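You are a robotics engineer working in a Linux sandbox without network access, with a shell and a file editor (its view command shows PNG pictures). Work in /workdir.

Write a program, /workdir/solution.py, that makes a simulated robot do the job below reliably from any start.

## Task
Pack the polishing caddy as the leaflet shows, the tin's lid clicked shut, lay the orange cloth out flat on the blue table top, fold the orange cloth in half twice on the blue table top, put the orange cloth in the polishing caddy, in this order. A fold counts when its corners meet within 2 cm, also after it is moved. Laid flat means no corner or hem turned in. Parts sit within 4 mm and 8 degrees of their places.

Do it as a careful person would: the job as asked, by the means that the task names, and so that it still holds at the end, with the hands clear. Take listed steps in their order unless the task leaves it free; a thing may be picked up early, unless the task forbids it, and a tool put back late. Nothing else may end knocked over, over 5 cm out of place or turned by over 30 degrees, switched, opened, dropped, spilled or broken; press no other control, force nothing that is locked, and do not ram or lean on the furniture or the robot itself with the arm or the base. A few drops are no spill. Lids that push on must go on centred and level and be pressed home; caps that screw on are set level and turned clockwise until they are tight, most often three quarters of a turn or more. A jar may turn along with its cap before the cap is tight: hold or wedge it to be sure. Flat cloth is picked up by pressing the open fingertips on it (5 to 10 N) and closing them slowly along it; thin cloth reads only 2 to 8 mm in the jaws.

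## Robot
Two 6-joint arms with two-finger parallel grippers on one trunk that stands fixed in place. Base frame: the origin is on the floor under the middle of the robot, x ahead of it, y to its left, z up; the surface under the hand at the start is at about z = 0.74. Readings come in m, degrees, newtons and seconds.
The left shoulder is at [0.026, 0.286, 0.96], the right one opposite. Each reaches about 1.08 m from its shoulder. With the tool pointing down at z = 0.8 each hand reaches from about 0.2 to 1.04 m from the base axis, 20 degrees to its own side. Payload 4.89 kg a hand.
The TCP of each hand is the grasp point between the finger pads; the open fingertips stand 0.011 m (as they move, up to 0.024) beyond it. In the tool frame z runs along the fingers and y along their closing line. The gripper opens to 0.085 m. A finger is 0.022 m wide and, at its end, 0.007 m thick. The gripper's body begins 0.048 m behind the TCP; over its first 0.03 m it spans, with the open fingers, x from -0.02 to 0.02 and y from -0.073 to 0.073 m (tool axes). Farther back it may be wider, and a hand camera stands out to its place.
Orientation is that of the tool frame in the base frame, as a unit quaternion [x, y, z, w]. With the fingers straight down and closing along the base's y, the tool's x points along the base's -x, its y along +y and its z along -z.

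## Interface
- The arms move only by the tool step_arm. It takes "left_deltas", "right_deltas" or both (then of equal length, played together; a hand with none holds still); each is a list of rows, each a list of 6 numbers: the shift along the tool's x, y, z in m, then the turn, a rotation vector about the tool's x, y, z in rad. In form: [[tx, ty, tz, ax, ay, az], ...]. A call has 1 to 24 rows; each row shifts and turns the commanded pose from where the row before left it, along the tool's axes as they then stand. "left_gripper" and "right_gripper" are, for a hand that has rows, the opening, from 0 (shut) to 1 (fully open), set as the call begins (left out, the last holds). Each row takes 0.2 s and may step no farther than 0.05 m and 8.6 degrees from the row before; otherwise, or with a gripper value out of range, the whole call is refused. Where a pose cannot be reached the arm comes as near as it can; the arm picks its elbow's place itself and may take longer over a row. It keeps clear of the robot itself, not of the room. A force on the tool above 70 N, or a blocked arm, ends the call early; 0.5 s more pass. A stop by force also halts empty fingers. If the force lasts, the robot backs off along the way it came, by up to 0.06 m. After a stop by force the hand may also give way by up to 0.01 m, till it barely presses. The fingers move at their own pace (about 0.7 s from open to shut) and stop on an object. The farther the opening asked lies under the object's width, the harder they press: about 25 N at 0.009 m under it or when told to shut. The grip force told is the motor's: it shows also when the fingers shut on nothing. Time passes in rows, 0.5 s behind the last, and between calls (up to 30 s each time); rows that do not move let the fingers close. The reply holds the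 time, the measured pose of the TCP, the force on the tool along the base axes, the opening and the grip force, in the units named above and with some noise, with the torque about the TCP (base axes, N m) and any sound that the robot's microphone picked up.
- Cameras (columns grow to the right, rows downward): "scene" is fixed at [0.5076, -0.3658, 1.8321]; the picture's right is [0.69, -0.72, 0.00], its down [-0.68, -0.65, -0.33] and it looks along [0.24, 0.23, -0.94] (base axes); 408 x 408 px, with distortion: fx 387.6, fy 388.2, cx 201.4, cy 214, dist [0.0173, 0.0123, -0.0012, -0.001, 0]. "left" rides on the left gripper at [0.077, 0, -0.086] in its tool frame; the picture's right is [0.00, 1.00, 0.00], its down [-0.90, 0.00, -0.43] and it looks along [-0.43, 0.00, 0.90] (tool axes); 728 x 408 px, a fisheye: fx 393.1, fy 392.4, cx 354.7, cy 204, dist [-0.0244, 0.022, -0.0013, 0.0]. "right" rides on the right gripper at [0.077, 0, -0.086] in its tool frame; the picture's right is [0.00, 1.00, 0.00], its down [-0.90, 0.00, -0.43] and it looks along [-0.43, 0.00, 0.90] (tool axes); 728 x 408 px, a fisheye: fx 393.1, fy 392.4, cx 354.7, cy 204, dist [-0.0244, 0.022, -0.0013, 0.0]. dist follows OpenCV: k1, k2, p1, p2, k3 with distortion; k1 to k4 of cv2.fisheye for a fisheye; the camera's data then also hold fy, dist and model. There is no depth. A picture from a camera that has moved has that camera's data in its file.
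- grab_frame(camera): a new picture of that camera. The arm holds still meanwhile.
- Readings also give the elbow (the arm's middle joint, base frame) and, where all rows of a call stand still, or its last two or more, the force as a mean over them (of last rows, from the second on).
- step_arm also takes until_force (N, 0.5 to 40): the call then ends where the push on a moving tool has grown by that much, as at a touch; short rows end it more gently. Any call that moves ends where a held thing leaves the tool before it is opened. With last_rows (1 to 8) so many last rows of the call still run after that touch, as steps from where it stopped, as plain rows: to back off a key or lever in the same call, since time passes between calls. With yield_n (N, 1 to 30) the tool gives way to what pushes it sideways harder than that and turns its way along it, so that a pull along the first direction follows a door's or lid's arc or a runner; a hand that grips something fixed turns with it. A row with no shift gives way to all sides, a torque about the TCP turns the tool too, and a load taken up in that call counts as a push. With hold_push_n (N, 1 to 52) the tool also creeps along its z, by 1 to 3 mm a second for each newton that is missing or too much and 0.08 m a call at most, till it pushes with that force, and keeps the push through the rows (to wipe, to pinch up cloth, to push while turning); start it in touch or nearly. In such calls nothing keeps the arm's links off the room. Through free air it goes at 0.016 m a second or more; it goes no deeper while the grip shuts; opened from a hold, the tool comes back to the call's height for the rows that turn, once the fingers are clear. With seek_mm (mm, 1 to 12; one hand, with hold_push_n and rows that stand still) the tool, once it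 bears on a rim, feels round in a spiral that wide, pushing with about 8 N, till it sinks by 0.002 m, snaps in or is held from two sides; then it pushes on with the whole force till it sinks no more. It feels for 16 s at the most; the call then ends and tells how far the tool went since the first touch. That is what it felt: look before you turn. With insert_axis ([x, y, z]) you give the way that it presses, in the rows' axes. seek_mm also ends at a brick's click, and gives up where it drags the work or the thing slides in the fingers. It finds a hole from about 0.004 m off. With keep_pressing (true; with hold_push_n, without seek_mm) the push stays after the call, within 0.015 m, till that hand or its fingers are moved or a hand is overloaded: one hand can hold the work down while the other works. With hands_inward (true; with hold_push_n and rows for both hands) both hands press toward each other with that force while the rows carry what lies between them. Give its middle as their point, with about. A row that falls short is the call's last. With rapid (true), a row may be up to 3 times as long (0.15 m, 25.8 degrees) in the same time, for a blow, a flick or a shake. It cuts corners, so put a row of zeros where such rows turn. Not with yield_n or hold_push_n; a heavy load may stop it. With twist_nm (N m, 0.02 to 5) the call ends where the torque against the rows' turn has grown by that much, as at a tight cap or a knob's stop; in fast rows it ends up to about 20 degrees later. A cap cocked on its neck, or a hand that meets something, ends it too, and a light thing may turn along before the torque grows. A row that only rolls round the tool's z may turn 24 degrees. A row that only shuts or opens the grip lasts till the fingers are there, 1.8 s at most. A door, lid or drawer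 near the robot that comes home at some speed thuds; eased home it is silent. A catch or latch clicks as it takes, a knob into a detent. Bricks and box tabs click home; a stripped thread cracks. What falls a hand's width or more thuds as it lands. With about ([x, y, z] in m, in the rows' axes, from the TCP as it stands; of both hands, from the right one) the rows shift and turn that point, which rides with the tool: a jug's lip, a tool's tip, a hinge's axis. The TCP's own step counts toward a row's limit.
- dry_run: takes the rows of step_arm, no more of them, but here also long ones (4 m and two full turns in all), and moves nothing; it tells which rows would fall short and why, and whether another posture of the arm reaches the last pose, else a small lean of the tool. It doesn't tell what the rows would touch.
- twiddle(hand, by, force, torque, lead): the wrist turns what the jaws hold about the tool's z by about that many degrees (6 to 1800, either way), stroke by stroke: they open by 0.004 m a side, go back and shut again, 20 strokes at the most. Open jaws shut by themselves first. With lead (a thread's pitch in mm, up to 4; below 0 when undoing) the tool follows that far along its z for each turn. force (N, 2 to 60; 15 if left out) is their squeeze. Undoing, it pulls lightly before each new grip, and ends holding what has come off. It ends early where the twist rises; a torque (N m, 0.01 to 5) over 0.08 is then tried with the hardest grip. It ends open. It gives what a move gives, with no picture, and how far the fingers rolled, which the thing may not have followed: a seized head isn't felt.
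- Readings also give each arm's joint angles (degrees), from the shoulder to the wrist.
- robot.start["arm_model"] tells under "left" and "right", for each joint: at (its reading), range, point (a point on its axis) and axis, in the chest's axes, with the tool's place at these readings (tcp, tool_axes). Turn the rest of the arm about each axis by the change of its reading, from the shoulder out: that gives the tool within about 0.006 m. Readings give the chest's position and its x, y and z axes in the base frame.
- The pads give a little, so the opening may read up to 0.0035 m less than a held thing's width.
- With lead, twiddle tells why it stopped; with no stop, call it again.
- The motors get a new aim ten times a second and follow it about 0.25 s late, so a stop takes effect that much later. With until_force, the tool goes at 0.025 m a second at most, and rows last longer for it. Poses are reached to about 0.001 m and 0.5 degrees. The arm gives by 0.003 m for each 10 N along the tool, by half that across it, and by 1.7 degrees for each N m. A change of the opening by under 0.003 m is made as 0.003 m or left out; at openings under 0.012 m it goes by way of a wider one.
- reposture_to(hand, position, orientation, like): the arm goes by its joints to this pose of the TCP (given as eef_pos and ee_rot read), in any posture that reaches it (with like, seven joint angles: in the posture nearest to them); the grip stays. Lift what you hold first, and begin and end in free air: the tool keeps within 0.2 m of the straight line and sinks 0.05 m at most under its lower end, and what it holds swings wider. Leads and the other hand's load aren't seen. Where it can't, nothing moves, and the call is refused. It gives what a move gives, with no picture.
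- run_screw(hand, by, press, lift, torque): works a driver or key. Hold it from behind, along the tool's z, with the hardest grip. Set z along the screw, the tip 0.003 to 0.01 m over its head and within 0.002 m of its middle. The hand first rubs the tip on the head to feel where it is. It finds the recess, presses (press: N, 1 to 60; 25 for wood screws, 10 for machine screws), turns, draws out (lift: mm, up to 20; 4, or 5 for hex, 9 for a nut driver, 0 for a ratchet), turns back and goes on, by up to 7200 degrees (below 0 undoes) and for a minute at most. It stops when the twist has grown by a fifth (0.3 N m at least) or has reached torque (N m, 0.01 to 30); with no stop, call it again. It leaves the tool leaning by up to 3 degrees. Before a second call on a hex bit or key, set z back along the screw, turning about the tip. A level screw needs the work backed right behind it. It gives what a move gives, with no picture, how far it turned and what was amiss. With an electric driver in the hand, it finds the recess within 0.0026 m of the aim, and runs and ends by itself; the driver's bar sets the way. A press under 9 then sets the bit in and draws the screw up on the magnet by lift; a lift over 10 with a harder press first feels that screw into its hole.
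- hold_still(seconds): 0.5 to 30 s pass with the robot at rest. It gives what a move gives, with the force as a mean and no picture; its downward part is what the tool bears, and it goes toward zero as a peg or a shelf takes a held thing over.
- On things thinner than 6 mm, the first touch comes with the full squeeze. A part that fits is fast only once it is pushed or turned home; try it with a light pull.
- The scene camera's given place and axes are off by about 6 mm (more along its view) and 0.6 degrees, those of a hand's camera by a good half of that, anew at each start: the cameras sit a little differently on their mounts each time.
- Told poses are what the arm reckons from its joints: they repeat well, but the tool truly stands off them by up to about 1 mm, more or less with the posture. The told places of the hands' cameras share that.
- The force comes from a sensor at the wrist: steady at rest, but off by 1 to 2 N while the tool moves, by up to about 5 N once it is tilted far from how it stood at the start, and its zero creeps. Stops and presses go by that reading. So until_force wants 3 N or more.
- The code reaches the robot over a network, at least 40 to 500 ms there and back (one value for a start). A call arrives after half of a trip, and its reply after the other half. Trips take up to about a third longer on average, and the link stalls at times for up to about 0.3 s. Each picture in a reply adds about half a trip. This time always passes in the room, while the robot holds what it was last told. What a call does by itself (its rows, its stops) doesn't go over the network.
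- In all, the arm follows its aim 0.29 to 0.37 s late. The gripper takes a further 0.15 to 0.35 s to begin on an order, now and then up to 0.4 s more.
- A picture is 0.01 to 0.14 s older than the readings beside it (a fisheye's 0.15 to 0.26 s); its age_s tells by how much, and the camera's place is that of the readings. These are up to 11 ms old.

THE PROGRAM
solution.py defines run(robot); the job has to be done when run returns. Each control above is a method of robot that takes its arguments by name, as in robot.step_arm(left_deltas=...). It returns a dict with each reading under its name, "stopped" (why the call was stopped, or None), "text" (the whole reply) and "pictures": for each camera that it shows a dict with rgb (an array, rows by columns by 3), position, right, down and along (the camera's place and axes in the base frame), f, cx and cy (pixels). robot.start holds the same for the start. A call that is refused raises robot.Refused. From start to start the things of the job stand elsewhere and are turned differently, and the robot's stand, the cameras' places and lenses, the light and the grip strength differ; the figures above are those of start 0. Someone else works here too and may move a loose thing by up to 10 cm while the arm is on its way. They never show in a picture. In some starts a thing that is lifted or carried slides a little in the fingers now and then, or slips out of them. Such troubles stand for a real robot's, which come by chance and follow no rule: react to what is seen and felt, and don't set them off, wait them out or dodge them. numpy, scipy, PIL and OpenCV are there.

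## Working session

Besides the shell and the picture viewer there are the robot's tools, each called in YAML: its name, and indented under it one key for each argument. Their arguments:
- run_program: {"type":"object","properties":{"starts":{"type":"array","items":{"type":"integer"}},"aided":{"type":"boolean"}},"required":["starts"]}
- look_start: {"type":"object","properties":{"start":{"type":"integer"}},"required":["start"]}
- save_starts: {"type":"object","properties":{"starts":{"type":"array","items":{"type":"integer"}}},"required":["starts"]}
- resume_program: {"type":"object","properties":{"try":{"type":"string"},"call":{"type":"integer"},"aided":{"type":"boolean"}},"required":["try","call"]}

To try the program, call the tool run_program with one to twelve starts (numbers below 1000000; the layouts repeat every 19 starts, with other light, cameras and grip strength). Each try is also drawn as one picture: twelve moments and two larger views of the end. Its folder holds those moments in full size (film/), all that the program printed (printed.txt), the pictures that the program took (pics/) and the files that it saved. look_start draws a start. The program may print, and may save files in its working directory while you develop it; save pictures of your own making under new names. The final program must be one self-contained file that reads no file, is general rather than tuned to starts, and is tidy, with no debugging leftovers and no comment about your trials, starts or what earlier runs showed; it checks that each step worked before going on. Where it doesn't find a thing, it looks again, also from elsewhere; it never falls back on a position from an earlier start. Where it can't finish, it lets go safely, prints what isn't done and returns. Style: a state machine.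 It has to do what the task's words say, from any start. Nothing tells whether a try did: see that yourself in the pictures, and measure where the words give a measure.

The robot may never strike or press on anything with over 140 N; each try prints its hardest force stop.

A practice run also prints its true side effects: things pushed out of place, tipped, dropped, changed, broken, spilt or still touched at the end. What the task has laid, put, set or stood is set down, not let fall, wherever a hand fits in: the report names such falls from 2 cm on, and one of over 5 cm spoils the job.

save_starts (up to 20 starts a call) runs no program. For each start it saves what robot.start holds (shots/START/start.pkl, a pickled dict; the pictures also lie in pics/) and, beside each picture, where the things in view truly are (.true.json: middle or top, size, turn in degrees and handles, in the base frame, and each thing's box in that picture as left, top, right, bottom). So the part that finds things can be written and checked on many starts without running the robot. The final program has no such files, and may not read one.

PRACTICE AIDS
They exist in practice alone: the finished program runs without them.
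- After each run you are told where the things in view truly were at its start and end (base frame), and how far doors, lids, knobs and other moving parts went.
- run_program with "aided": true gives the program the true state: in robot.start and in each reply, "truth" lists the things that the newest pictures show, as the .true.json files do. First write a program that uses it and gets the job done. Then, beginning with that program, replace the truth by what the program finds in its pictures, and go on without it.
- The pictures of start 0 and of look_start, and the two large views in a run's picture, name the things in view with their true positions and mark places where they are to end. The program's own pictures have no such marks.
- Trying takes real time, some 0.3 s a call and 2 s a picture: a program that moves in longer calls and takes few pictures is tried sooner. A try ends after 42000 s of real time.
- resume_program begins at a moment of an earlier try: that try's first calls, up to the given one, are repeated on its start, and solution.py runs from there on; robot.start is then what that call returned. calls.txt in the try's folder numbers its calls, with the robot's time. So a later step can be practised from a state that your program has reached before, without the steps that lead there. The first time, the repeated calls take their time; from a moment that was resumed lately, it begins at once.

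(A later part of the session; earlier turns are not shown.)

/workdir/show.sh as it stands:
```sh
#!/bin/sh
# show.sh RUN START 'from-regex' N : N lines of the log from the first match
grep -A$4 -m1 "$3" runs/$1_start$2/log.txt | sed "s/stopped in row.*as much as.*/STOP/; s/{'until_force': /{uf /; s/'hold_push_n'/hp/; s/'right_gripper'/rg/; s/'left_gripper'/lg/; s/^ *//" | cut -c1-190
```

```bash
cd /workdir; for s in 43 44 50 51 52 53; do echo "--- $s"; grep -h "^== \(insert\|set_down\)\|seen_grip\|\. sink\|TROUBLE\|bottle \[.*off seat \[" runs/028_start$s/log.txt | sed -n '/polish/,$p' | sed 's/^ *//; s/ call.*//; s/. seen_grip/g/; s/.*bottle \[.*\] tilt/tilt/' | cut -c1-90 | tr '\n' '|' | cut -c1-2300; echo; done
```

```text
--- 43
== insert polish bottle|g [1.3, 0.3, 58.5] -1.9242|. sink -3.7|tilt 0 err [1.4, -0.1, -3.7] off seat [-1.5, 0.6, 0.0]|tilt 0 err [-0.5, -0.1, 0.0] off seat [-1.5, 0.6, 0.0]|!! TROUBLE Trouble('the tire shine bottle is not in the hand')|!! TROUBLE Trouble('the tire shine bottle is not in the hand')|!! TROUBLE Trouble('the tire shine bottle is not in the hand')|g [16.7, -0.1, 48.5] 19.8057|g [14.8, -0.1, 53.2] 15.4861|== insert tire shine bottle|g [15.3, 0.0, 50.4] 17.1905|. sink 17.9|g [15.5, -0.2, 50.0] 17.5882|. sink 18.0|g [15.5, -0.2, 50.3] 17.4383|. sink 17.7|g [15.6, -0.3, 50.0] 17.6852|. sink 3.1|tilt 0 err [-0.9, 0.2, 3.1] off seat [-0.3, 1.8, 0.0]|tilt 0 err [0.2, -0.3, 0.0] off seat [-0.3, 1.8, 0.0]|g [11.3, 0.0, 48.8] 10.1606|g [11.7, -0.0, 47.9] 10.7576|== insert glass cleaner bottle|g [11.6, -0.3, 47.6] 10.66|. sink 0.2|tilt 0 err [-0.6, 0.2, 0.1] off seat [1.5, 0.9, 0.0]|tilt 0 err [-0.3, 0.2, -0.0] off seat [1.5, 0.9, 0.0]|tilt 0 err [1.1, -0.6, -0.0] off seat [-1.5, 0.6, 0.0]|tilt 0 err [-0.1, -1.6, -0.0] off seat [-0.3, 1.8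, 0.0]|tilt 0 err [-1.9, -0.6, -0.0] off seat [1.5, 0.9, 0.0]|

--- 44
== insert polish bottle|g [0.8, 0.7, 56.9] 0.7206|. sink -0.5|tilt 0 err [0.2, 0.6, -0.5] off seat [1.0, 1.0, 0.0]|tilt 0 err [0.1, 0.9, 0.0] off seat [1.0, 1.0, 0.0]|g [18.6, 0.7, 52.2] 19.9504|g [11.3, 0.8, 70.6] 5.2386|== insert tire shine bottle|g [9.0, 1.1, 75.1] 1.9129|. sink 11.9|g [9.1, 1.5, 74.9] 2.0465|. sink 11.3|g [9.0, 1.5, 75.0] 1.9985|. sink -2.5|tilt 0 err [3.6, 1.2, -2.5] off seat [-0.0, 0.1, 0.0]|tilt 0 err [0.1, 0.7, 0.0] off seat [-0.0, 0.1, 0.0]|g [2.0, 0.4, 53.4] -0.0298|g [2.4, 0.4, 52.8] 0.1765|== insert glass cleaner bottle|g [2.7, 0.2, 54.5] 0.5281|. sink -0.0|tilt 0 err [-0.2, 0.1, -0.0] off seat [1.8, 0.3, 0.0]|tilt 0 err [-0.4, 0.2, 0.0] off seat [1.8, 0.3, 0.0]|tilt 0 err [-0.8, 0.1, -0.0] off seat [1.0, 1.0, 0.0]|tilt 0 err [0.1, 0.7, -0.0] off seat [-0.0, 0.1, 0.0]|tilt 0 err [-1.9, 0.2, -0.0] off seat [1.8, 0.3, 0.0]|

--- 50
== insert polish bottle|g [20.5, 0.0, 58.9] 19.8319|. sink -0.4|tilt 0 err [-0.1, 0.5, -0.4] off seat [-0.9, -0.2, 0.0]|tilt 0 err [0.1, 0.1, 0.0] off seat [-0.9, -0.2, 0.0]|g [-10.4, 0.5, 54.4] -10.2537|g [-10.2, 0.6, 54.0] -10.3368|== insert tire shine bottle|g [-10.0, 0.5, 53.9] -10.1412|. sink 0.2|tilt 0 err [-0.1, 1.0, 0.2] off seat [-0.3, 0.3, 0.0]|tilt 0 err [-0.3, 0.1, -0.0] off seat [-0.3, 0.3, 0.0]|g [20.7, 0.4, 52.0] 20.4273|g [18.2, 0.4, 58.6] 15.1463|== insert glass cleaner bottle|g [21.3, 0.3, 50.8] 21.0399|. sink 20.7|g [21.6, 0.5, 50.5] 21.4456|. sink 20.8|g [21.3, 0.8, 50.6] 21.1614|. sink 20.9|g [21.2, 0.8, 50.4] 21.133|. sink 20.4|g [21.3, 0.4, 50.2] 21.2716|. sink 21.0|g [21.5, 0.7, 50.0] 21.59|. sink 21.5|g [21.2, 0.5, 50.3] 21.1853|. sink 21.2|g [20.7, 0.5, 50.0] 20.746|. sink 7.1|tilt 0 err [-0.3, -1.3, 5.6] off seat [-1.3,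 -1.6, 45.0]|== set_down glass cleaner bottle|g [20.6, 0.3, 50.2] 20.5178|g [-0.7, 0.2, 51.9] 0.0291|g [-0.3, 0.2, 51.5] 0.1614|== insert glass cleaner bottle|g [0.1, 0.3, 51.6] 0.6505|. sink -0.2|tilt 0 err [0.6, 0.6, -0.2] off seat [-2.3, -0.6, 0.0]|tilt 0 err [0.5, 0.7, 0.0] off seat [-2.3, -0.6, 0.0]|tilt 0 err [1.1, 0.3, 0.0] off seat [-0.9, -0.2, 0.0]|tilt 0 err [0.4, 0.8, 0.0] off seat [-0.3, -0.7, 0.0]|tilt 0 err [0.3, 0.6, 0.0] off seat [-0.3, -0.6, 0.0]|

--- 51
== insert polish bottle|g [-0.5, -0.1, 58.4] 0.5024|. sink -0.5|tilt 0 err [-0.9, 0.2, -0.5] off seat [0.4, -0.8, 0.0]|tilt 0 err [-0.7, 0.5, 0.0] off seat [0.4, -0.8, 0.0]|g [8.1, 0.4, 53.7] 9.9299|g [4.8, 0.6, 60.9] 4.0335|== insert tire shine bottle|g [7.5, 0.2, 65.9] 5.9281|. sink 9.8|g [7.8, 0.1, 66.3] 6.1335|. sink 8.4|g [8.2, 0.2, 66.0] 6.4926|. sink 14.2|g [8.1, 0.1, 66.3] 6.3622|. sink -0.9|tilt 0 err [-2.7, 1.2, -0.9] off seat [0.0, -0.8, 0.0]|tilt 0 err [-0.5, -0.0, 0.0] off seat [0.0, -0.8, 0.0]|g [-0.8, 0.7, 53.1] -0.0446|g [-0.2, 0.7, 52.2] 0.0997|== set_down glass cleaner bottle|g [-0.2, 0.6, 52.5] 0.0882|g [-0.4, 0.0, 52.4] 0.0838|g [0.3, 0.0, 51.4] 0.1806|== insert glass cleaner bottle|g [0.5, 0.2, 52.4] 0.4416|. sink 2.0|tilt 0 err [-0.4, 0.3, 2.0] off seat [0.1, -0.7, 0.0]|tilt 0 err [0.1, 0.3, 0.0] off seat [0.1, -0.7, 0.0]|!! TROUBLE Trouble('an arm could not reach a pose')|tilt 0 err [-0.8, 0.3, 0.0] off seat [0.4, 0.2, 0.0]|tilt 0 err [-0.5, 0.1, 0.0] off seat [0.0, 0.2, 0.0]|tilt 0 err [-0.6, 0.8, 0.0] off seat [0.1, -0.7, 0.0]|

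--- 52
== insert polish bottle|g [16.4, 0.2, 59.6] 16.6747|. sink -0.0|tilt 0 err [0.9, -1.0, -0.0] off seat [-1.3, 0.2, 0.0]|tilt 0 err [1.0, -0.9, 0.0] off seat [-1.3, 0.2, 0.0]|g [1.4, -0.1, 55.9] 0.341|g [1.8, -0.1, 56.0] 0.8177|== set_down tire shine bottle|g [2.0, -0.4, 56.6] 1.0082|g [-4.0, -0.1, 51.4] -0.3711|g [-3.2, -0.1, 50.2] -0.4605|== insert tire shine bottle|g [-7.4, 0.3, 59.7] -5.7429|. sink 4.6|g [-7.4, 0.2, 59.1] -5.8154|. sink 4.9|g [-7.4, 0.4, 59.6] -5.7764|. sink -8.7|tilt 0 err [2.4, -1.3, -8.7] off seat [-2.1, 0.1, 0.0]|tilt 0 err [-0.5, -0.7, 0.0] off seat [-2.1, 0.1, 0.0]|g [-4.2, -0.1, 51.0] -0.3714|g [-3.8, -0.2, 50.4] -0.0058|== insert glass cleaner bottle|g [-3.8, 0.0, 49.8] -0.0874|. sink 7.7|g [-3.7, 0.1, 50.5] 0.0563|. sink 0.1|tilt 0 err [0.4, -1.0, 0.1] off seat [-1.6, 1.4, 0.0]|tilt 0 err [-0.5, -0.9, 0.0] off seat [-1.6, 1.4, 0.0]|!! TROUBLE Trouble('an arm could not reach a pose')|tilt 0 err [0.4, 0.1, 0.0] off seat [-1.3, 0.2, 0.0]|tilt 0 err [1.3, 0.6, 0.0] off seat [-2.1, 0.1, 0.0]|tilt 0 err [0.9, -0.4, 0.0] off seat [-1.6, 1.4, 0.0]|

--- 53
== insert polish bottle|g [-3.2, 0.4, 64.5] -3.4587|. sink 3.1|tilt 0 err [-0.2, 0.4, 3.1] off seat [0.3, -0.1, 0.0]|tilt 0 err [1.5, -0.1, 0.0] off seat [0.3, -0.1, 0.0]|g [0.6, 0.1, 52.5] 0.2272|g [0.8, 0.1, 52.6] 0.4161|== insert tire shine bottle|g [0.7, 0.4, 52.5] 0.3193|. sink 0.3|tilt 0 err [1.7, -0.6, 0.3] off seat [-1.0, 1.5, 0.0]|tilt 0 err [1.1, -0.5, 0.0] off seat [-1.0, 1.5, 0.0]|g [-16.2, 0.3, 51.5] -20.1895|g [-15.8, 0.4, 50.9] -20.4858|== insert glass cleaner bottle|g [-15.7, 0.9, 50.2] -20.5965|. sink 16.7|g [-15.9, 0.3, 50.4] -20.7571|. sink 16.3|g [-15.9, 0.3, 50.2] -20.8641|. sink 16.5|g [-16.0, 0.2, 49.9] -21.0146|. sink 15.6|g [-16.0, 0.1, 50.4] -20.882|. sink 16.2|g [-15.8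, 0.1, 49.9] -20.9088|. sink 16.8|g [-16.0, 0.3, 49.9] -21.0176|. sink 16.8|g [-16.1, 0.3, 50.6] -20.9312|. sink 16.0|tilt 0 err [-0.1, 0.4, 0.2] off seat [0.3, -0.1, 45.0]|== set_down glass cleaner bottle|g [-15.9, 0.4, 49.9] -20.9453|g [0.7, -0.0, 52.5] -0.0986|g [1.0, -0.0, 52.3] 0.1976|== insert glass cleaner bottle|g [1.2, 0.0, 52.2] 0.3766|. sink 11.0|g [1.1, 0.1, 52.1] 0.255|. sink 0.3|tilt 0 err [0.9, -0.0, 0.3] off seat [-0.0, -1.4, 0.0]|tilt 0 err [1.1, 0.4, 0.0] off seat [-0.0, -1.4, 0.0]|tilt 0 err [2.0, 4.0, 0.0] off seat [1.3, -0.1, 0.0]|tilt 0 err [3.4, 3.6, 0.0] off seat [0.0, 0.5, 0.0]|tilt 18 err [13.3, 6.3, -2.0] off seat [-9.7, -2.1, 2.0]|
```

```bash
cd /workdir; ./show.sh 028 46 '== check_seat wax tin ' 75 | grep -v "hop\|pic p.._survey\|let_every" ; echo; ./show.sh 028 56 '== fetch' 14;  grep -B6 "no way" runs/028_start56/log.txt | cut -c1-200;  grep -A5 "no way" runs/028_start56/log.txt | cut -c1-200
```

```text
== check_seat wax tin call 42
#44 pic p13_check_seat_r
. update_caddy True [0.796, -0.2632, 0.6725]
. update_part wax tin True [0.7252, -0.1578, 0.744] 1.0 0.89 True
caddy [0.796, -0.2632, 0.6725] err [0.0, -1.2] -0.3275
wax tin [0.726, -0.159, 0.761] tilt 0 err [-0.8, 1.2, 0.0] off seat [1.8, -1.3, 0.0]
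-> fetch cpu 0.1
== fetch  call 44
#49 pic p14_fetch_r
. update_part wax tin lid True [0.6011, 0.4213, 0.74] 1.0 1.0 False
#50 t66.6 fetch 6 {} r [0.5946, 0.4171, 0.7796] F[0.7, 0.3, 0.7] w0.0827
#51 t67.9 fetch 1 {uf 6} r [0.5945, 0.4172, 0.7643] F[-0.1, 0.2, 1.1] w0.0827
#52 t69.4 fetch 1 {rg: 0.52} r [0.5946, 0.4174, 0.7648] F[0.5, 0.3, 1.2] w0.0436
#54 pic p15_fetch_r
!! TROUBLE Trouble('the wax tin lid is not in the hand')
caddy [0.796, -0.2632, 0.6725] err [0.0, -1.2] -0.3275
wax tin lid [0.605, 0.333, 0.746] tilt 0 err [-3.9, 88.3, 0.5] off seat 
plan 7.9717 right [0.5948, 0.4172, 0.7649, 30.0, 25.9808, 15.0] [0.7229, -0.1656, 0.7924, 75.0, 7.7646, 28.9778] insert
== recover  call 54
caddy [0.796, -0.2632, 0.6725] err [0.0, -1.2] -0.3275
wax tin lid [0.605, 0.333, 0.746] tilt 0 err [-3.9, 88.3, 0.5] off seat 
seen [[638, -168], [902, 71], [888, 176], [588, 131]] area 0.0616 edge 0.5101 shape None
err [[1.6, 3.0], [7.6, -1.5], [-2.9, -0.5], [2.1, -1.5]]
CLOTH own [[586, 132, 741], [636, -171, 747], [706, 122, 742], [891, 176, 741]] open 0.64 top 0.763 gap 430
-> survey cpu 0.0
== survey  call 59
. update_caddy True [0.7967, -0.2625, 0.7023]
. update_part wax tin lid True [0.7213, -0.1603, 0.7684] 0.951 0.66 True
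. update_part polish bottle True [0.7698, 0.2181, 0.74] 1.0 0.94 False
. update_part tire shine bottle True [0.5477, 0.1619, 0.74] 1.0 0.93 False
. update_part glass cleaner bottle True [0.5538, 0.285, 0.74] 1.0 0.91 False
caddy [0.7967, -0.2625, 0.7023] err [0.7, -0.5] -0.2977
wax tin [0.726, -0.159, 0.761] tilt 0 err [-0.6, 1.1, 0.0] off seat 
wax tin lid [0.605, 0.333, 0.746] tilt 0 err [116.8, -495.3, 28.6] off seat 
polish bottle [0.769, 0.218, 0.788] tilt 0 err [0.8, 0.1, 0.0] off seat 
tire shine bottle [0.548, 0.161, 0.783] tilt 0 err [-0.3, 0.9, 0.0] off seat 
glass cleaner bottle [0.553, 0.285, 0.778] tilt 0 err [0.8, 0.0, 0.0] off seat 
plan 7.9717 right [0.5948, 0.4172, 0.7649, 30.0, 25.9808, 15.0] [0.7229, -0.1656, 0.7924, 75.0, 7.7646, 28.9778] insert
seen [[638, -169], [903, 71], [888, 176], [588, 131]] area 0.0618 edge 0.5101 shape None
err [[1.6, 1.5], [9.1, -1.5], [-2.9, -0.5], [2.1, -1.5]]
CLOTH own [[586, 132, 741], [636, -171, 747], [706, 122, 742], [891, 176, 741]] open 0.64 top 0.763 gap 430
-> fetch cpu 1.7
== fetch  call 84
caddy [0.7967, -0.2625, 0.7023] err [0.7, -0.5] -0.2977
wax tin lid [0.605, 0.333, 0.746] tilt 0 err [116.8, -495.3, 28.6] off seat 
plan 7.9717 right [0.5948, 0.4172, 0.7649, 30.0, 25.9808, 15.0] [0.7229, -0.1656, 0.7924, 75.0, 7.7646, 28.9778] insert
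-> check_seat cpu 0.0
== check_seat wax tin lid call 84
#86 pic p26_check_seat_r
. update_caddy True [0.7977, -0.262, 0.6822]
. update_part wax tin lid False
#89 pic p27_check_seat_r
. update_caddy True [0.7964, -0.2627, 0.7645]

== fetch  call 25
#26 t37.5 hop 4 {rg: 1.0} r [0.4998, -0.45, 1.0004] F[-0.5, -0.2, 0.3] w0.0851
#27 t39.1 hop 4 {lg: 0.94} l [0.7011, 0.3932, 0.9299] F[0.1, -0.1, -0.1] w0.0805
#28 t40.4 hop 2 {} l [0.7006, 0.3926, 0.8901] F[0.2, -0.3, -0.3] w0.0805
#30 pic p10_fetch_l
. update_part wax tin True [0.7002, 0.393, 0.74] 1.0 0.94 False
#31 t44.0 fetch 6 {} l [0.7006, 0.3928, 0.8038] F[0.3, 0.0, 0.1] w0.0805
#32 t45.7 fetch 1 {uf 6} l [0.7007, 0.3928, 0.7806] F[0.3, 0.2, 0.3] w0.0805
#33 t47.4 fetch 1 {lg: 0.49} l [0.7007, 0.3928, 0.7808] F[0.1, 0.0, 0.7] w0.0536
#35 pic p11_fetch_l
. seen_grip [-0.0, 0.2, 40.8] 0.2575
. seen_grip [0.3, 0.1, 39.5] -0.2169
caddy [0.6695, -0.4003, -24.5028] err [-0.5, -0.3] 0.4972
wax tin [0.701, 0.393, 0.757] tilt 0 err [-0.8, -0.0, 0.0] off seat 
plan 1.4722 left [0.7003, 0.3929, 0.7805, 15.0, 0.0, 0.0] [0.5898, 0.18, 0.7805, 0.0, -0.0, -0.0] set_down
   . update_caddy True [0.6692, -0.3992, -24.8816]
   . update_part polish bottle True [0.7049, -0.3011, 0.744] 1.0 0.68 True
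   caddy [0.6692, -0.3992, -24.8816] err [-0.8, 0.8] 0.1184
    polish bottle [0.705, -0.301, 0.792] tilt 0 err [-0.1, -0.1, 0.0] off seat [-0.5, -0.8, 0.0]
   -> fetch cpu 0.1
== fetch  call 150
!! TROUBLE Trouble('no way to take the tire shine bottle')
!! TROUBLE Trouble('no way to take the tire shine bottle')
   caddy [0.6692, -0.3992, -24.8816] err [-0.8, 0.8] 0.1184
    tire shine bottle [0.928, 0.167, 0.783] tilt 0 err [-0.8, -0.1, 0.0] off seat 
   plan 4.5116 right [0.713, 0.2114, 0.7987, 15.0, 9.6593, 2.5882] [0.7031, -0.3, 0.8027, 0.0, 10.0, 0.0] insert
== recover  call 150
#152 t228.5 let_everything_go 1 {'left_gripper': 1.0} l [0.4198, 0.5804, 0.9997] F[0.3, 0.1, 0.0] w0.0851
```

```bash
cd /workdir; ./show.sh 028 53 '== take_packet' 70 | grep -v "^c own\|^err\|^seen\|margin"; ls runs/028_start53/film runs/028_start53/*check_all*png
```

```text
== take_packet  call 338
. plan_lay -90 -16.5918 55 40
#339 t530.9 hop 8 {lg: 1.0} l [0.422, 0.581, 1.0] F[-0.2, 0.2, 0.1] w0.0853
#340 t534.2 hop 13 {rg: 0.8} r [0.3857, 0.1598, 0.9282] F[1.8, -1.2, -1.3] w0.0685
#341 t536.6 hop 8 {} r [0.3866, 0.16, 0.7498] F[2.1, -1.0, -0.8] w0.0685
#342 t538.3 clamp_overhang 5 {} r [0.3913, 0.2132, 0.7505] F[2.0, -1.4, -1.3] w0.0685
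#343 t539.9 clamp_overhang 4 {} r [0.3911, 0.213, 0.7815] F[1.5, -0.9, -1.5] w0.0685
#344 t541.5 clamp_overhang 1 {rg: 0.49} r [0.3904, 0.2013, 0.7737] F[1.9, -0.8, -0.8] w0.0425
#345 t543.1 clamp_overhang 1 {rg: 0.31} r [0.3895, 0.195, 0.7681] F[1.7, -0.5, -0.9] w0.0264
#346 t544.7 clamp_overhang 1 {rg: 0.15} r [0.3894, 0.1913, 0.7631] F[1.5, -0.7, -1.1] w0.0133
#347 t546.4 clamp_overhang 1 {rg: 0.0} r [0.3891, 0.1882, 0.7589] F[1.9, -0.1, 1.3] w0.0053
#348 t547.5 clamp_overhang 2 {} r [0.3891, 0.1882, 0.759] F[1.8, 0.0, 1.3] w0.0053
#349 t550.1 take_packet 9 {} r [0.5167, 0.2555, 1.0222] F[2.2, -0.6, -0.6] w0.0043
caddy [0.7151, -0.2985, -33.4855] err [1.1, 0.5] -0.4855
CLOTH own [[518, 256, 1022], [517, 259, 1020], [514, 253, 1025], [520, 254, 1021]] open 0.13 top 1.025 gap 8
-> carry_packet cpu 0.2
== carry_packet  call 349
. plan_lay -90 -16.5918 55 40
#350 t555.8 carry_packet 24 {} r [0.82, -0.2749, 1.0846] F[1.2, -0.2, -1.5] w0.0043
#351 t559.3 hop 13 {lg: 1.0} l [0.7138, 0.0568, 1.057] F[-0.2, 0.5, -0.9] w0.0853
#353 pic p55_carry_packet_l
. update_caddy True [0.7152, -0.2981, -33.5642]
#354 t563.9 hop 13 {lg: 1.0} l [0.4223, 0.5802, 1.0001] F[0.3, 0.2, 0.1] w0.0853
caddy [0.7152, -0.2981, -33.5642] err [1.2, 0.9] -0.5642
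CLOTH own [[822, -274, 1085], [821, -271, 1082], [816, -276, 1087], [822, -277, 1083]] open 0.12 top 1.087 gap 8
-> lay_packet cpu 0.2
== lay_packet  call 354
. plan_lay -90 -16.6705 55 40
#355 t565.1 lay_packet 2 {} r [0.8349, -0.2997, 0.9931] F[1.5, -0.7, -1.5] w0.0043
#357 t571.1 lay_packet 21 {} r [0.6018, -0.3431, 0.7764] F[0.3, -0.9, 0.2] w0.0047
#358 t572.9 unclamp 2 {rg: 0.26} r [0.6048, -0.3355, 0.7836] F[0.5, -0.8, -1.7] w0.0217
#359 t574.7 lay_packet 5 {} r [0.57, -0.3424, 0.7945] F[2.6, -0.8, -1.5] w0.0217
#360 t576.2 lay_packet 4 {} r [0.5689, -0.3426, 0.8751] F[0.2, -0.2, -0.5] w0.0217
caddy [0.7152, -0.2981, -33.5642] err [3.2, 0.9] 0.4358
CLOTH own [[597, -348, 750], [598, -348, 748], [589, -351, 747], [596, -352, 745]] open 0.26 top 0.777 gap 9
-> check_all cpu 0.1
== check_all  call 360
#361 t577.4 hop 2 {} r [0.5691, -0.3428, 0.9252] F[0.2, -0.3, -1.2] w0.0217
#362 t579.2 hop 5 {rg: 1.0} r [0.6739, -0.2967, 0.9888] F[-0.2, 0.4, 0.2] w0.0849
#364 pic p56_check_all_r
. update_caddy True [0.7133, -0.2979, -33.9323]
#365 t583.2 hop 9 {rg: 1.0} r [0.6969, -0.3332, 0.9894] F[0.0, 0.8, 0.2] w0.0849
#367 pic p57_check_all_r
. update_caddy True [0.7157, -0.2953, -33.761]
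caddy [0.7157, -0.2953, -33.761] err [3.7, 3.7] 0.239
runs/028_start53/p56_check_all_r.png
runs/028_start53/p57_check_all_r.png

runs/028_start53/film:
00_0s.png
01_23s.png
02_54s.png
03_85s.png
04_113s.png
05_143s.png
06_180s.png
07_229s.png
08_289s.png
09_380s.png
10_476s.png
11_587s.png
```

View /workdir/runs/028_start53/film.png

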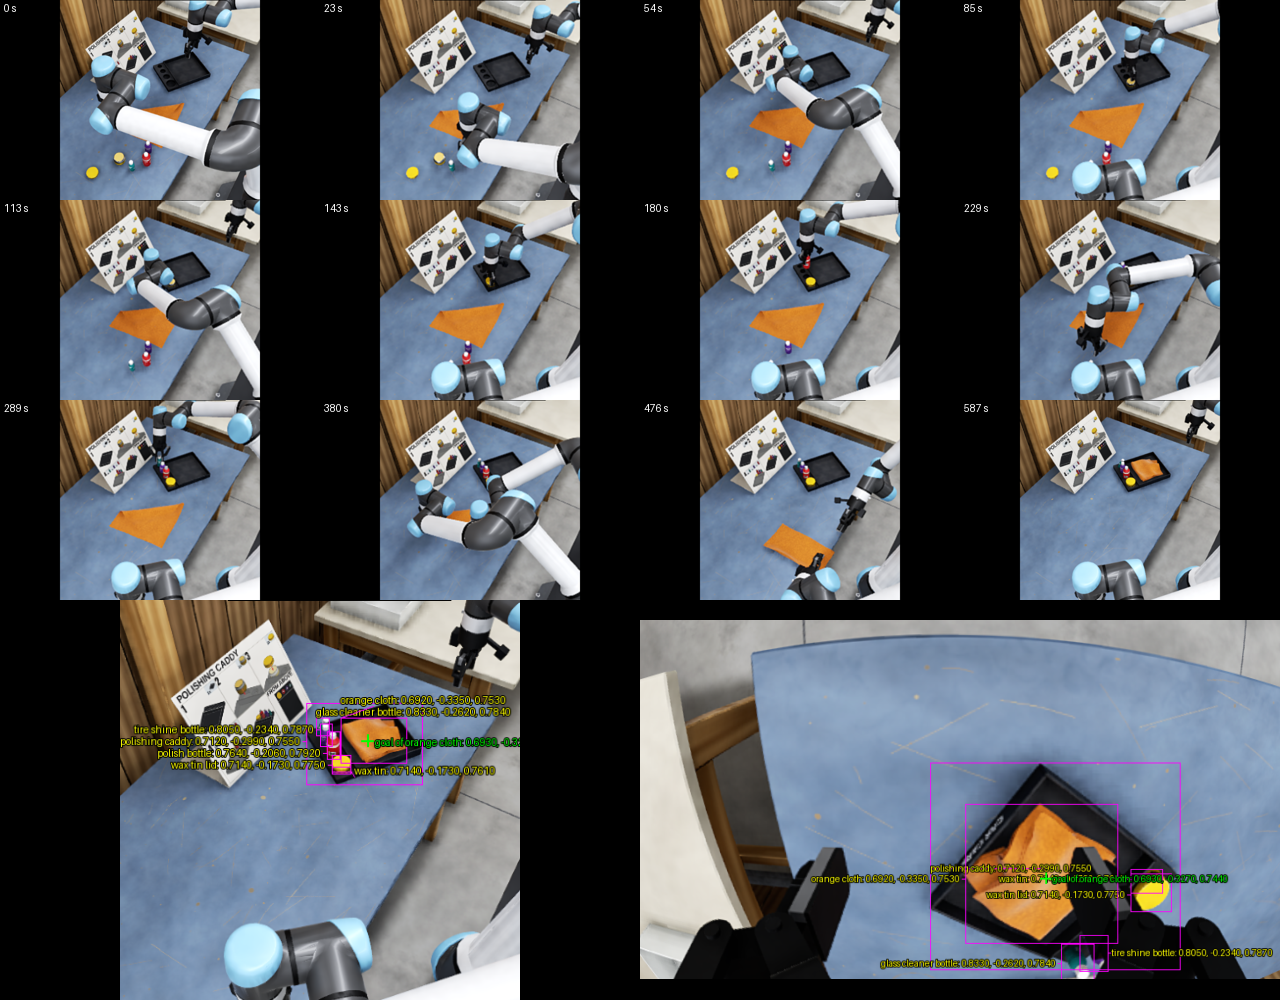

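```bash
cd /workdir && ls && wc -l src/*.py && cat build.sh && cat dev/hook.py
```

```text
__pycache__
an.py
an2.py
an3.py
an4.py
an5.py
an6.py
build.sh
dev
mk.py
mont.py
pics
runs
shots
show.sh
solution.py
src
start0
sum.sh
tmp
tools_sheet.py
tools_tab.py
   32 src/cloth0.py
  158 src/finders.py
  371 src/folding.py
   82 src/job.py
  274 src/motion.py
   36 src/pack.py
  357 src/packing.py
  154 src/scene.py
  286 src/vision.py
 1750 total
#!/bin/sh
# build.sh [extra files]: concatenates the sources into solution.py
cd /workdir; cat src/motion.py src/pack.py src/vision.py src/finders.py src/scene.py src/packing.py src/folding.py src/job.py "$@" > solution.py
python3 -m py_compile solution.py && wc solution.py


import pickle, traceback, time, sys
_f=open('log.txt','w')
def _r(x):
    if isinstance(x,np.ndarray): return np.round(x,4).tolist()
    if isinstance(x,(float,np.floating)): return round(float(x),4)
    return x
def log(*a): print(*map(_r,a),file=_f,flush=True)
def mm(v): return np.round(np.asarray(v)*1000,1).tolist()
def things(r): return {x['name']+('_top' if 'top' in x else ''):x for x in (r.get('truth') or [])}
class Spy:
    def __init__(s,robot): s.r=robot; s.start=robot.start; s.Refused=robot.Refused; s.n=0; s.last=robot.start; s.T=things(robot.start); s.calls=0; s.job=None; s.state=''
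    def who(s):
        f=sys._getframe(2)
        while f.f_code.co_name in('move','go','stay','nudge','rest','look','<lambda>','<listcomp>','<dictcomp>','note','step_arm','hold_still'): f=f.f_back
        return f.f_code.co_name
    def note(s,L,k,hs):
        s.last=L; s.calls+=1; s.T.update(things(L))
        if L['clock']>LIMIT: log('!! TIME LIMIT'); raise KeyboardInterrupt
        notes=[l[:200] for l in L['text'].split('\n') if l and not l.startswith(('left_','right_','clock','chest','stops so','hardest')) and 'joints allow' not in l and 'mean' not in l]
        if hs or notes: log(f'#{s.calls} t{L["clock"]}',s.who(),hs and len(k[hs[0]+'_deltas']),{a:(round(float(v),2) if isinstance(v,float) else v) for a,v in k.items() if 'deltas' not in a and 'axis' not in a},*[f"{h[0]} {L[h+'_eef_pos']} F{L[h+'_ft_force']} w{L[h+'_width']}" for h in hs],*notes)
        if hs and s.state in CLOTHY and 'orange cloth' in s.T: s.cloth('  c')
        return L
    def cloth(s,tag):
        c=s.T['orange cloth']; C=np.array(c['own_corners'])
        log(tag,'own',np.round(C*1000).astype(int).tolist(),'open',c['lies_open'],'top',c['top_z'],'gap',int(1000*max(norm(a-b) for a in C for b in C)))
    def step_arm(s,**k): return s.note(s.r.step_arm(**k),k,[h for h in HANDS if h+'_deltas' in k])
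    def hold_still(s,**k): return s.note(s.r.hold_still(**k),k,[])
    def grab_frame(s,camera):
        r=s.r.grab_frame(camera=camera); s.calls+=1; s.T.update(things(r))
        d=dict(r['pictures'][camera]); d['truth']=things(r); d['all']=dict(s.T); d['reading']={k:v for k,v in s.last.items() if k not in('pictures','truth','text','arm_model')}
        d.update(s.job.cameras.get(camera,{}))
        name=f'p{s.n:02d}_{s.state}_{camera[0]}'; cv2.imwrite(name+'.png',np.asarray(d.pop('rgb'))[...,::-1]); pickle.dump(d,open(name+'.pkl','wb')); s.n+=1
        log(f'#{s.calls} pic',name)
        return r
CLOTHY=('fold_again','swing_packet','take_packet','lay_packet')
def report(J,spy):
    S,T=J.scene,spy.T
    if S.caddy is not None and 'polishing caddy' in T:
        K=T['polishing caddy']; log('   caddy',S.caddy,'err',mm(S.caddy[:2]-K['centre'][:2]),wrap(S.caddy[2]-K['yaw']))
        for n in PARTS:
            if n in S.parts and n in T and (n==J.name or spy.state in('survey','check_all')) and not(spy.state!='check_all' and spy.state.endswith(('cloth','spread','once','strip','again','packet'))):
                p=held_place(J.arms.measured(J.plan.hand),J.grip) if n==J.name and J.grip is not None else S.parts[n]
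                log('   ',n,T[n]['centre'],'tilt',T[n].get('tilt'),'err',mm(p.origin+p.frame[:,2]*PARTS[n].height/2-T[n]['centre']),'off seat',mm(T[n]['centre']-seat(np.array([*K['centre'][:2],K['yaw']]),n)-Z*PARTS[n].height/2) if spy.state.startswith(('check','insert','press')) else '')
    if spy.state in('survey','fetch') and J.plan: log('   plan',*J.plan)
    if S.cloth and spy.state not in('fetch','set_down','insert','check_seat','press_lid'):
        log('   seen',np.round(S.cloth.corners[:,:2]*1000).astype(int).tolist(),'area',S.cloth.area,'edge',S.edge,'shape',J.shape)
        if 'orange cloth' in T:
            O=np.array(T['orange cloth']['corners'])[:,:2]; log('   err',[mm(c-O[np.argmin(norm(O-c))]) for c in S.cloth.corners[:,:2]]); spy.cloth('   CLOTH')
def _wrap(name):
    f=getattr(Job,name)
    def g(J,*a,**k):
        spy=J.robot
        if a or k: return f(J,*a,**k)
        spy.job=J; spy.state=name; log('==',name,J.name if name in('set_down','insert','check_seat') else '','call',spy.calls); t=time.process_time()
        try: out=f(J)
        except Exception as e:
            log('!! TROUBLE',repr(e) if isinstance(e,Trouble) else traceback.format_exc()[-900:]); raise
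        finally:
            try: report(J,spy)
            except Exception: log('report',traceback.format_exc()[-300:])
        log('   ->',out,'cpu',round(time.process_time()-t,1))
        return None if out in STOP_AT else out
    setattr(Job,name,g)
STOP_AT=(); LIMIT=900
for _n in 'survey fetch set_down insert check_seat press_lid inspect_cloth spread fold_once pull_strip fold_again swing_packet take_packet carry_packet lay_packet check_all recover'.split(): _wrap(_n)
def _logged(cls,name,fmt):
    f=getattr(cls,name)
    def g(*a,**k):
        out=f(*a,**k); log('   .',name,*fmt(a,out)); return out
    setattr(cls,name,g)
_logged(Job,'lower',lambda a,o:[mm(o)])
_logged(Job,'seen_grip',lambda a,o:[mm(o[:3]),o[3]])
_logged(Job,'hook_lid',lambda a,o:[mm(o)])
_logged(Job,'sink',lambda a,o:[mm(o)])
_logged(Scene,'update_part',lambda a,o:[a[2],o,*([a[0].parts[a[2]].origin,round(float(a[0].parts[a[2]].frame[2,2]),3),round(a[0].parts[a[2]].share,2),a[0].in_seat(a[2])] if o else [])])
_logged(Job,'margin',lambda a,o:[o])
_logged(Job,'plan_lay',lambda a,o:[o[0].roll,*o[1:]])
_logged(Scene,'update_caddy',lambda a,o:[o,a[0].caddy])
def run(robot):
    try: Job(Spy(robot)).run()
    except KeyboardInterrupt: print('time limit')
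```

```bash
cd /workdir && cat src/motion.py src/pack.py
```

```text
"""Packs the polishing caddy, lays the cloth flat, folds it twice and lays it in the caddy's tray."""
import re
from collections import Counter, namedtuple
from copy import copy
from itertools import combinations, product

import cv2
import numpy as np
from scipy.optimize import least_squares
from scipy.spatial.transform import Rotation

X, Y, Z = np.eye(3)
HANDS = ("left", "right")
TABLE = 0.74                      # height of the table top
FULL = 0.085                      # widest opening of the jaws
TIP = 0.0245                      # how far the shut fingertips stand beyond the TCP
DOWN = np.diag([-1.0, 1.0, -1.0])


class Trouble(Exception):
    """A step did not work out."""


# ---------------------------------------------------------------- geometry
# A pose is [x, y, z, yaw, lean_x, lean_y]: the TCP, the roll about the fingers and how many
# degrees the fingers lean from straight down toward the base's x and y.

def norm(v):
    return np.linalg.norm(v, axis=-1)


def unit(v):
    return np.asarray(v, float) / norm(v)


def at(v, z):
    return np.array([v[0], v[1], z], float)


def flat(v):
    return at(v, 0.0)


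def heading(v):
    return np.degrees(np.arctan2(v[1], v[0]))


def toward(angle):
    return np.array([np.cos(np.radians(angle)), np.sin(np.radians(angle)), 0.0])


def wrap(angle, period=360.0):
    return (angle + period / 2) % period - period / 2


def spin(degrees):
    return cv2.Rodrigues(np.radians(np.asarray(degrees, float)))[0]


def turn(angle):
    return spin(Z * angle)


def tip_reach(opening):
    """How far the fingertips stand beyond the TCP at this opening."""
    return TIP - 0.057 * (0.9956 - np.sqrt(1 - (opening / 0.114 - 0.094) ** 2))


def axes(pose):
    return spin([pose[5], -pose[4], 0.0]) @ turn(pose[3]) @ DOWN


def pose_at(point, yaw=0.0, lean=(0.0, 0.0), back=0.0):
    """The pose whose TCP stands `back` behind the point."""
    pose = np.array([*point, yaw, lean[0], lean[1]], float)
    pose[:3] -= axes(pose)[:, 2] * back
    return pose


def pose_of(point, frame, near_yaw, back=0.0):
    """As pose_at, for tool axes given as a matrix."""
    side = np.hypot(*frame[:2, 2])
    lean = frame[:2, 2] * np.degrees(np.arctan2(side, -frame[2, 2])) / max(side, 1e-9)
    yaw = heading((spin([-lean[1], lean[0], 0.0]) @ frame @ DOWN)[:, 0])
    return pose_at(point, near_yaw + wrap(yaw - near_yaw), lean, back)


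def leaning(point, yaw, lean, back=0.0):
    """A pose that leans about the closing line of the fingers."""
    return pose_at(point, yaw, toward(yaw) * lean, back)


def lean_of(pose):
    return pose[4:] @ toward(pose[3])[:2]


def shifted(pose, by):
    return np.r_[pose[:3] + by, pose[3:]]


def raised(pose, z):
    """The pose, lifted to the height z if it is lower."""
    return shifted(pose, Z * max(0.0, z - pose[2]))


def placed(points, pose):
    """From tool axes to the base frame."""
    return pose[:3] + points @ axes(pose).T


def box_points(xs, ys, zs):
    return np.stack(np.meshgrid(xs, ys, zs), -1).reshape(-1, 3)


def hand_points(opening):
    """Points on the outside of the fingers, the gripper, its camera and the wrist, in tool axes."""
    half, tip = opening / 2, tip_reach(opening)
    side = np.vstack([box_points([-0.011, 0, 0.011], [half, half + 0.008], [tip, tip - 0.018]),
                      box_points([-0.014, 0.014], [half, half + 0.02], [tip - 0.038]),
                      box_points([-0.02, 0, 0.02], [0.02, 0.035, 0.05 + half / 2], [-0.04, -0.07])])
    ring = np.array([toward(a) for a in range(0, 360, 30)])
    return np.vstack([side, side * [1, -1, 1],
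                      box_points([0.058, 0.077, 0.096], [-0.018, 0.018], [-0.068, -0.1]),
                      box_points([-0.06], [-0.025, 0.025], [-0.08, -0.13]),
                      *[ring * r - Z * z for r, z in ((0.04, 0.078), (0.045, 0.13), (0.06, 0.19), (0.065, 0.26))]])


def clearance(points, posts):
    """Least gap between points and upright posts, given as rows of x, y, radius and top."""
    if not len(posts):
        return 1.0
    beside = norm(points[:, None, :2] - posts[:, :2]) - posts[:, 2]
    return np.maximum(beside, points[:, None, 2] - posts[:, 3]).min()


# ---------------------------------------------------------------- the arms

BOWL = np.array([-Z] + [toward(a) * r - Z * np.sqrt(1 - r * r) for a in range(0, 360, 60) for r in (0.7, 1.0)])


class Reach:
    """Tells from the arm's model whether it can take a pose, and where its wrist then is."""

    def __init__(self, start, hand):
        model = start["arm_model"][hand]
        p, normal = np.array(model["point"]), np.array(model["axis"][1])
        span = lambda a, b: norm((a - b) - normal * ((a - b) @ normal))
        self.base = p[0] + start["chest position"]
        self.offset, self.forearm_offset = (p[5] - p[0]) @ normal, (p[4] - p[0]) @ normal
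        self.length = span(p[3], p[1]) + span(p[4], p[3])
        self.link = span(at(p[6], p[5][2]), p[5])
        self.hand = p[5][2] - model["tcp"][2]

    def posture(self, pose):
        """The wrist seen from the shoulder, the heading of the arm's plane and the way of the wrist's link."""
        z = axes(pose)[:, 2]
        wrist = pose[:3] - self.hand * z - self.base
        plane = heading(wrist) - np.degrees(np.arcsin(np.clip(self.offset / np.hypot(*wrist[:2]), -1, 1)))
        return wrist, plane, unit(-z[2] * toward(plane) + (z @ toward(plane)) * Z)

    def spare_length(self, wrist, plane, link):
        end = wrist - self.link * link
        return self.length - np.hypot(end @ toward(plane), end[2])

    def spare(self, pose):
        """Length that the arm has to spare at this pose; below zero as well if the wrist cannot roll so far."""
        x, _, z = axes(pose).T
        wrist, plane, link = self.posture(pose)
        roll = np.degrees(np.arctan2(np.cross(link, x) @ z, -link @ x))
        roll = pose[3] - plane + wrap(roll - pose[3] + plane)
        return min(self.spare_length(wrist, plane, link), (170 - abs(roll)) * 0.002, np.hypot(*wrist[:2]) - 0.22)

    def nearest(self, pose):
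        """The pose, drawn toward the shoulder if it is too far out."""
        lack = max(0.0, 0.015 - self.spare_length(*self.posture(pose)))
        return shifted(pose, unit(flat(self.base - pose[:3])) * lack * 1.2)

    def wrist_points(self, pose):
        """Points on the underside of the wrist's housings, which hang low when the hand is slanted."""
        wrist, plane, link = self.posture(pose)
        side = toward(plane + 90) * (self.forearm_offset - self.offset)
        end = wrist + self.base - self.link * link
        middles = np.array([end + side * k for k in (0.9, 0.45, 0.0)] + [end + link * self.link * k for k in (0.6, 1.2)])
        return np.vstack([(middles[:, None] + 0.05 * BOWL).reshape(-1, 3), end + side + 0.07 * BOWL])


class Arms:
    """Moves the hands through poses in the base frame and keeps the newest readings."""

    def __init__(self, robot):
        self.robot, self.last = robot, robot.start
        self.reach = {h: Reach(robot.start, h) for h in HANDS}
        self.aim = {h: np.zeros(6) for h in HANDS}
        self.aim = {h: self.measured(h) for h in HANDS}
        self.adrift = set()       # hands whose aim is only estimated, after a stop or a push
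        self.clicked = False

    def take(self, reply):
        self.last = reply
        self.clicked |= bool(re.search("heard:.*(snap|click)", reply["text"]))

    def measured(self, hand):
        frame = Rotation.from_quat(self.last[hand + "_ee_rot"]).as_matrix()
        return pose_of(self.last[hand + "_eef_pos"], frame, self.aim[hand][3])

    def force(self, hand):
        return np.array(self.last[hand + "_ft_force"])

    def width(self, hand):
        return self.last[hand + "_width"]

    def path(self, waypoints, step, angle):
        now = {h: self.aim[h] for h in waypoints[0]}
        path = {h: [] for h in now}
        for goal in waypoints:
            count = max(max(norm((goal[h] - now[h])[:3]) / step, norm((goal[h] - now[h])[3:]) / angle) for h in now)
            for h in now:
                path[h] += list(np.linspace(now[h], goal[h], max(1, int(np.ceil(count - 1e-6))) + 1)[1:])
            now = goal
        return path

    def rows(self, hand, poses):
        return [[*map(float, axes(a).T @ (b - a)[:3]), *map(float, Rotation.from_matrix(axes(a).T @ axes(b)).as_rotvec())]
                for a, b in zip([self.aim[hand]] + poses, poses)]

    def move(self, *waypoints, step=0.048, angle=8.0, grip=None, **options):
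        """Goes through waypoints ({hand: pose}). Returns False if the robot stopped it on the way."""
        path = self.path(waypoints, step, angle)
        for first in range(0, len(next(iter(path.values()))), 24):
            part = {h: poses[first:first + 24] for h, poses in path.items()}
            orders = {h + "_deltas": self.rows(h, poses) for h, poses in part.items()}
            if grip is not None:
                orders.update({h + "_gripper": float(np.clip(grip / FULL, 0, 1)) for h in part})
            self.take(self.robot.step_arm(**orders, **options))
            short = "out of reach" in self.last["text"]
            for h, poses in part.items():
                self.keep_track(h, poses[-1], short or self.last["stopped"], "hold_push_n" in options)
            if short:
                raise Trouble("an arm could not reach a pose")
            if self.last["stopped"]:
                return False
        return True

    def keep_track(self, hand, goal, cut_short, pushed):
        """Works out where the hand is commanded to be: a stop or a push leaves that off the goal."""
        self.aim[hand] = goal
        seen, give = self.measured(hand), 0.0003 * self.force(hand)
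        loaded = norm(self.force(hand)) > 3
        if cut_short:
            turned = norm((seen - goal)[3:]) > 1.5
            self.aim[hand] = shifted(seen if turned else np.r_[seen[:3], goal[3:]], -give * loaded)
            self.adrift.add(hand)
        elif pushed:
            along = axes(seen)[:, 2]
            self.aim[hand] = shifted(goal, along * (((seen - goal)[:3] - give) @ along))
            self.adrift.add(hand)

    def rest(self):
        """Waits till the hands are at rest; those in free air then take their aim from where they stand."""
        self.take(self.robot.hold_still(seconds=0.5))
        for hand in [h for h in self.adrift if norm(self.force(h)) < 3]:
            self.aim[hand] = np.r_[self.measured(hand)[:3], self.aim[hand][3:]]
            self.adrift.remove(hand)

    def go(self, *waypoints, **options):
        """A move through free air, which nothing should stop."""
        if not self.move(*waypoints, **options):
            raise Trouble(self.last["stopped"])

    def stay(self, hands, rows=1, **options):
        return self.move(*[{h: self.aim[h] for h in hands}] * rows, **options)

    def nudge(self, hands, by, **options):
        return self.move({h: shifted(self.aim[h], by) for h in hands}, **options)


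# ---------------------------------------------------------------- the things

# width, height: of the part; grip: height of the fingertips over its foot; well: where it goes along the row
Part = namedtuple("Part", "width height grip well")
PARTS = {"wax tin": Part(0.054, 0.034, 0.020, -0.070),         # in the leaflet's order
         "wax tin lid": Part(0.056, 0.013, 0.002, -0.070),
         "polish bottle": Part(0.038, 0.096, 0.034, -0.010),
         "tire shine bottle": Part(0.032, 0.086, 0.029, 0.041),
         "glass cleaner bottle": Part(0.026, 0.076, 0.028, 0.0865)}
TIN, LID = list(PARTS)[:2]
WELL_ROW, TRAY = 0.1055, -0.035   # the caddy's own y of its wells and of its tray's middle
FLOOR, BLOCK, RIM = TABLE + 0.004, TABLE + 0.020, TABLE + 0.030
CLOTH = 0.312                     # length of the cloth's sides


def on_caddy(caddy, points):
    """From the caddy's own x and y, and a height, to the base frame. caddy is [x, y, yaw]."""
    return np.asarray(points, float) @ turn(caddy[2]).T + flat(caddy)


def seat(caddy, name):
    return on_caddy(caddy, [PARTS[name].well, WELL_ROW, FLOOR + (0.0235 if name == LID else 0.0)])


def outline(corners, gap=0.012):
    return np.vstack([np.linspace(a, b, int(norm(b - a) / gap) + 2) for a, b in zip(corners, np.roll(corners, -1, 0))])


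def rectangle(x0, x1, y0, y1, z):
    return np.array([[x0, y0, z], [x1, y0, z], [x1, y1, z], [x0, y1, z]])


def as_posts(points, radius):
    return np.insert(np.reshape(points, (-1, 3)), 2, radius, axis=1)
```

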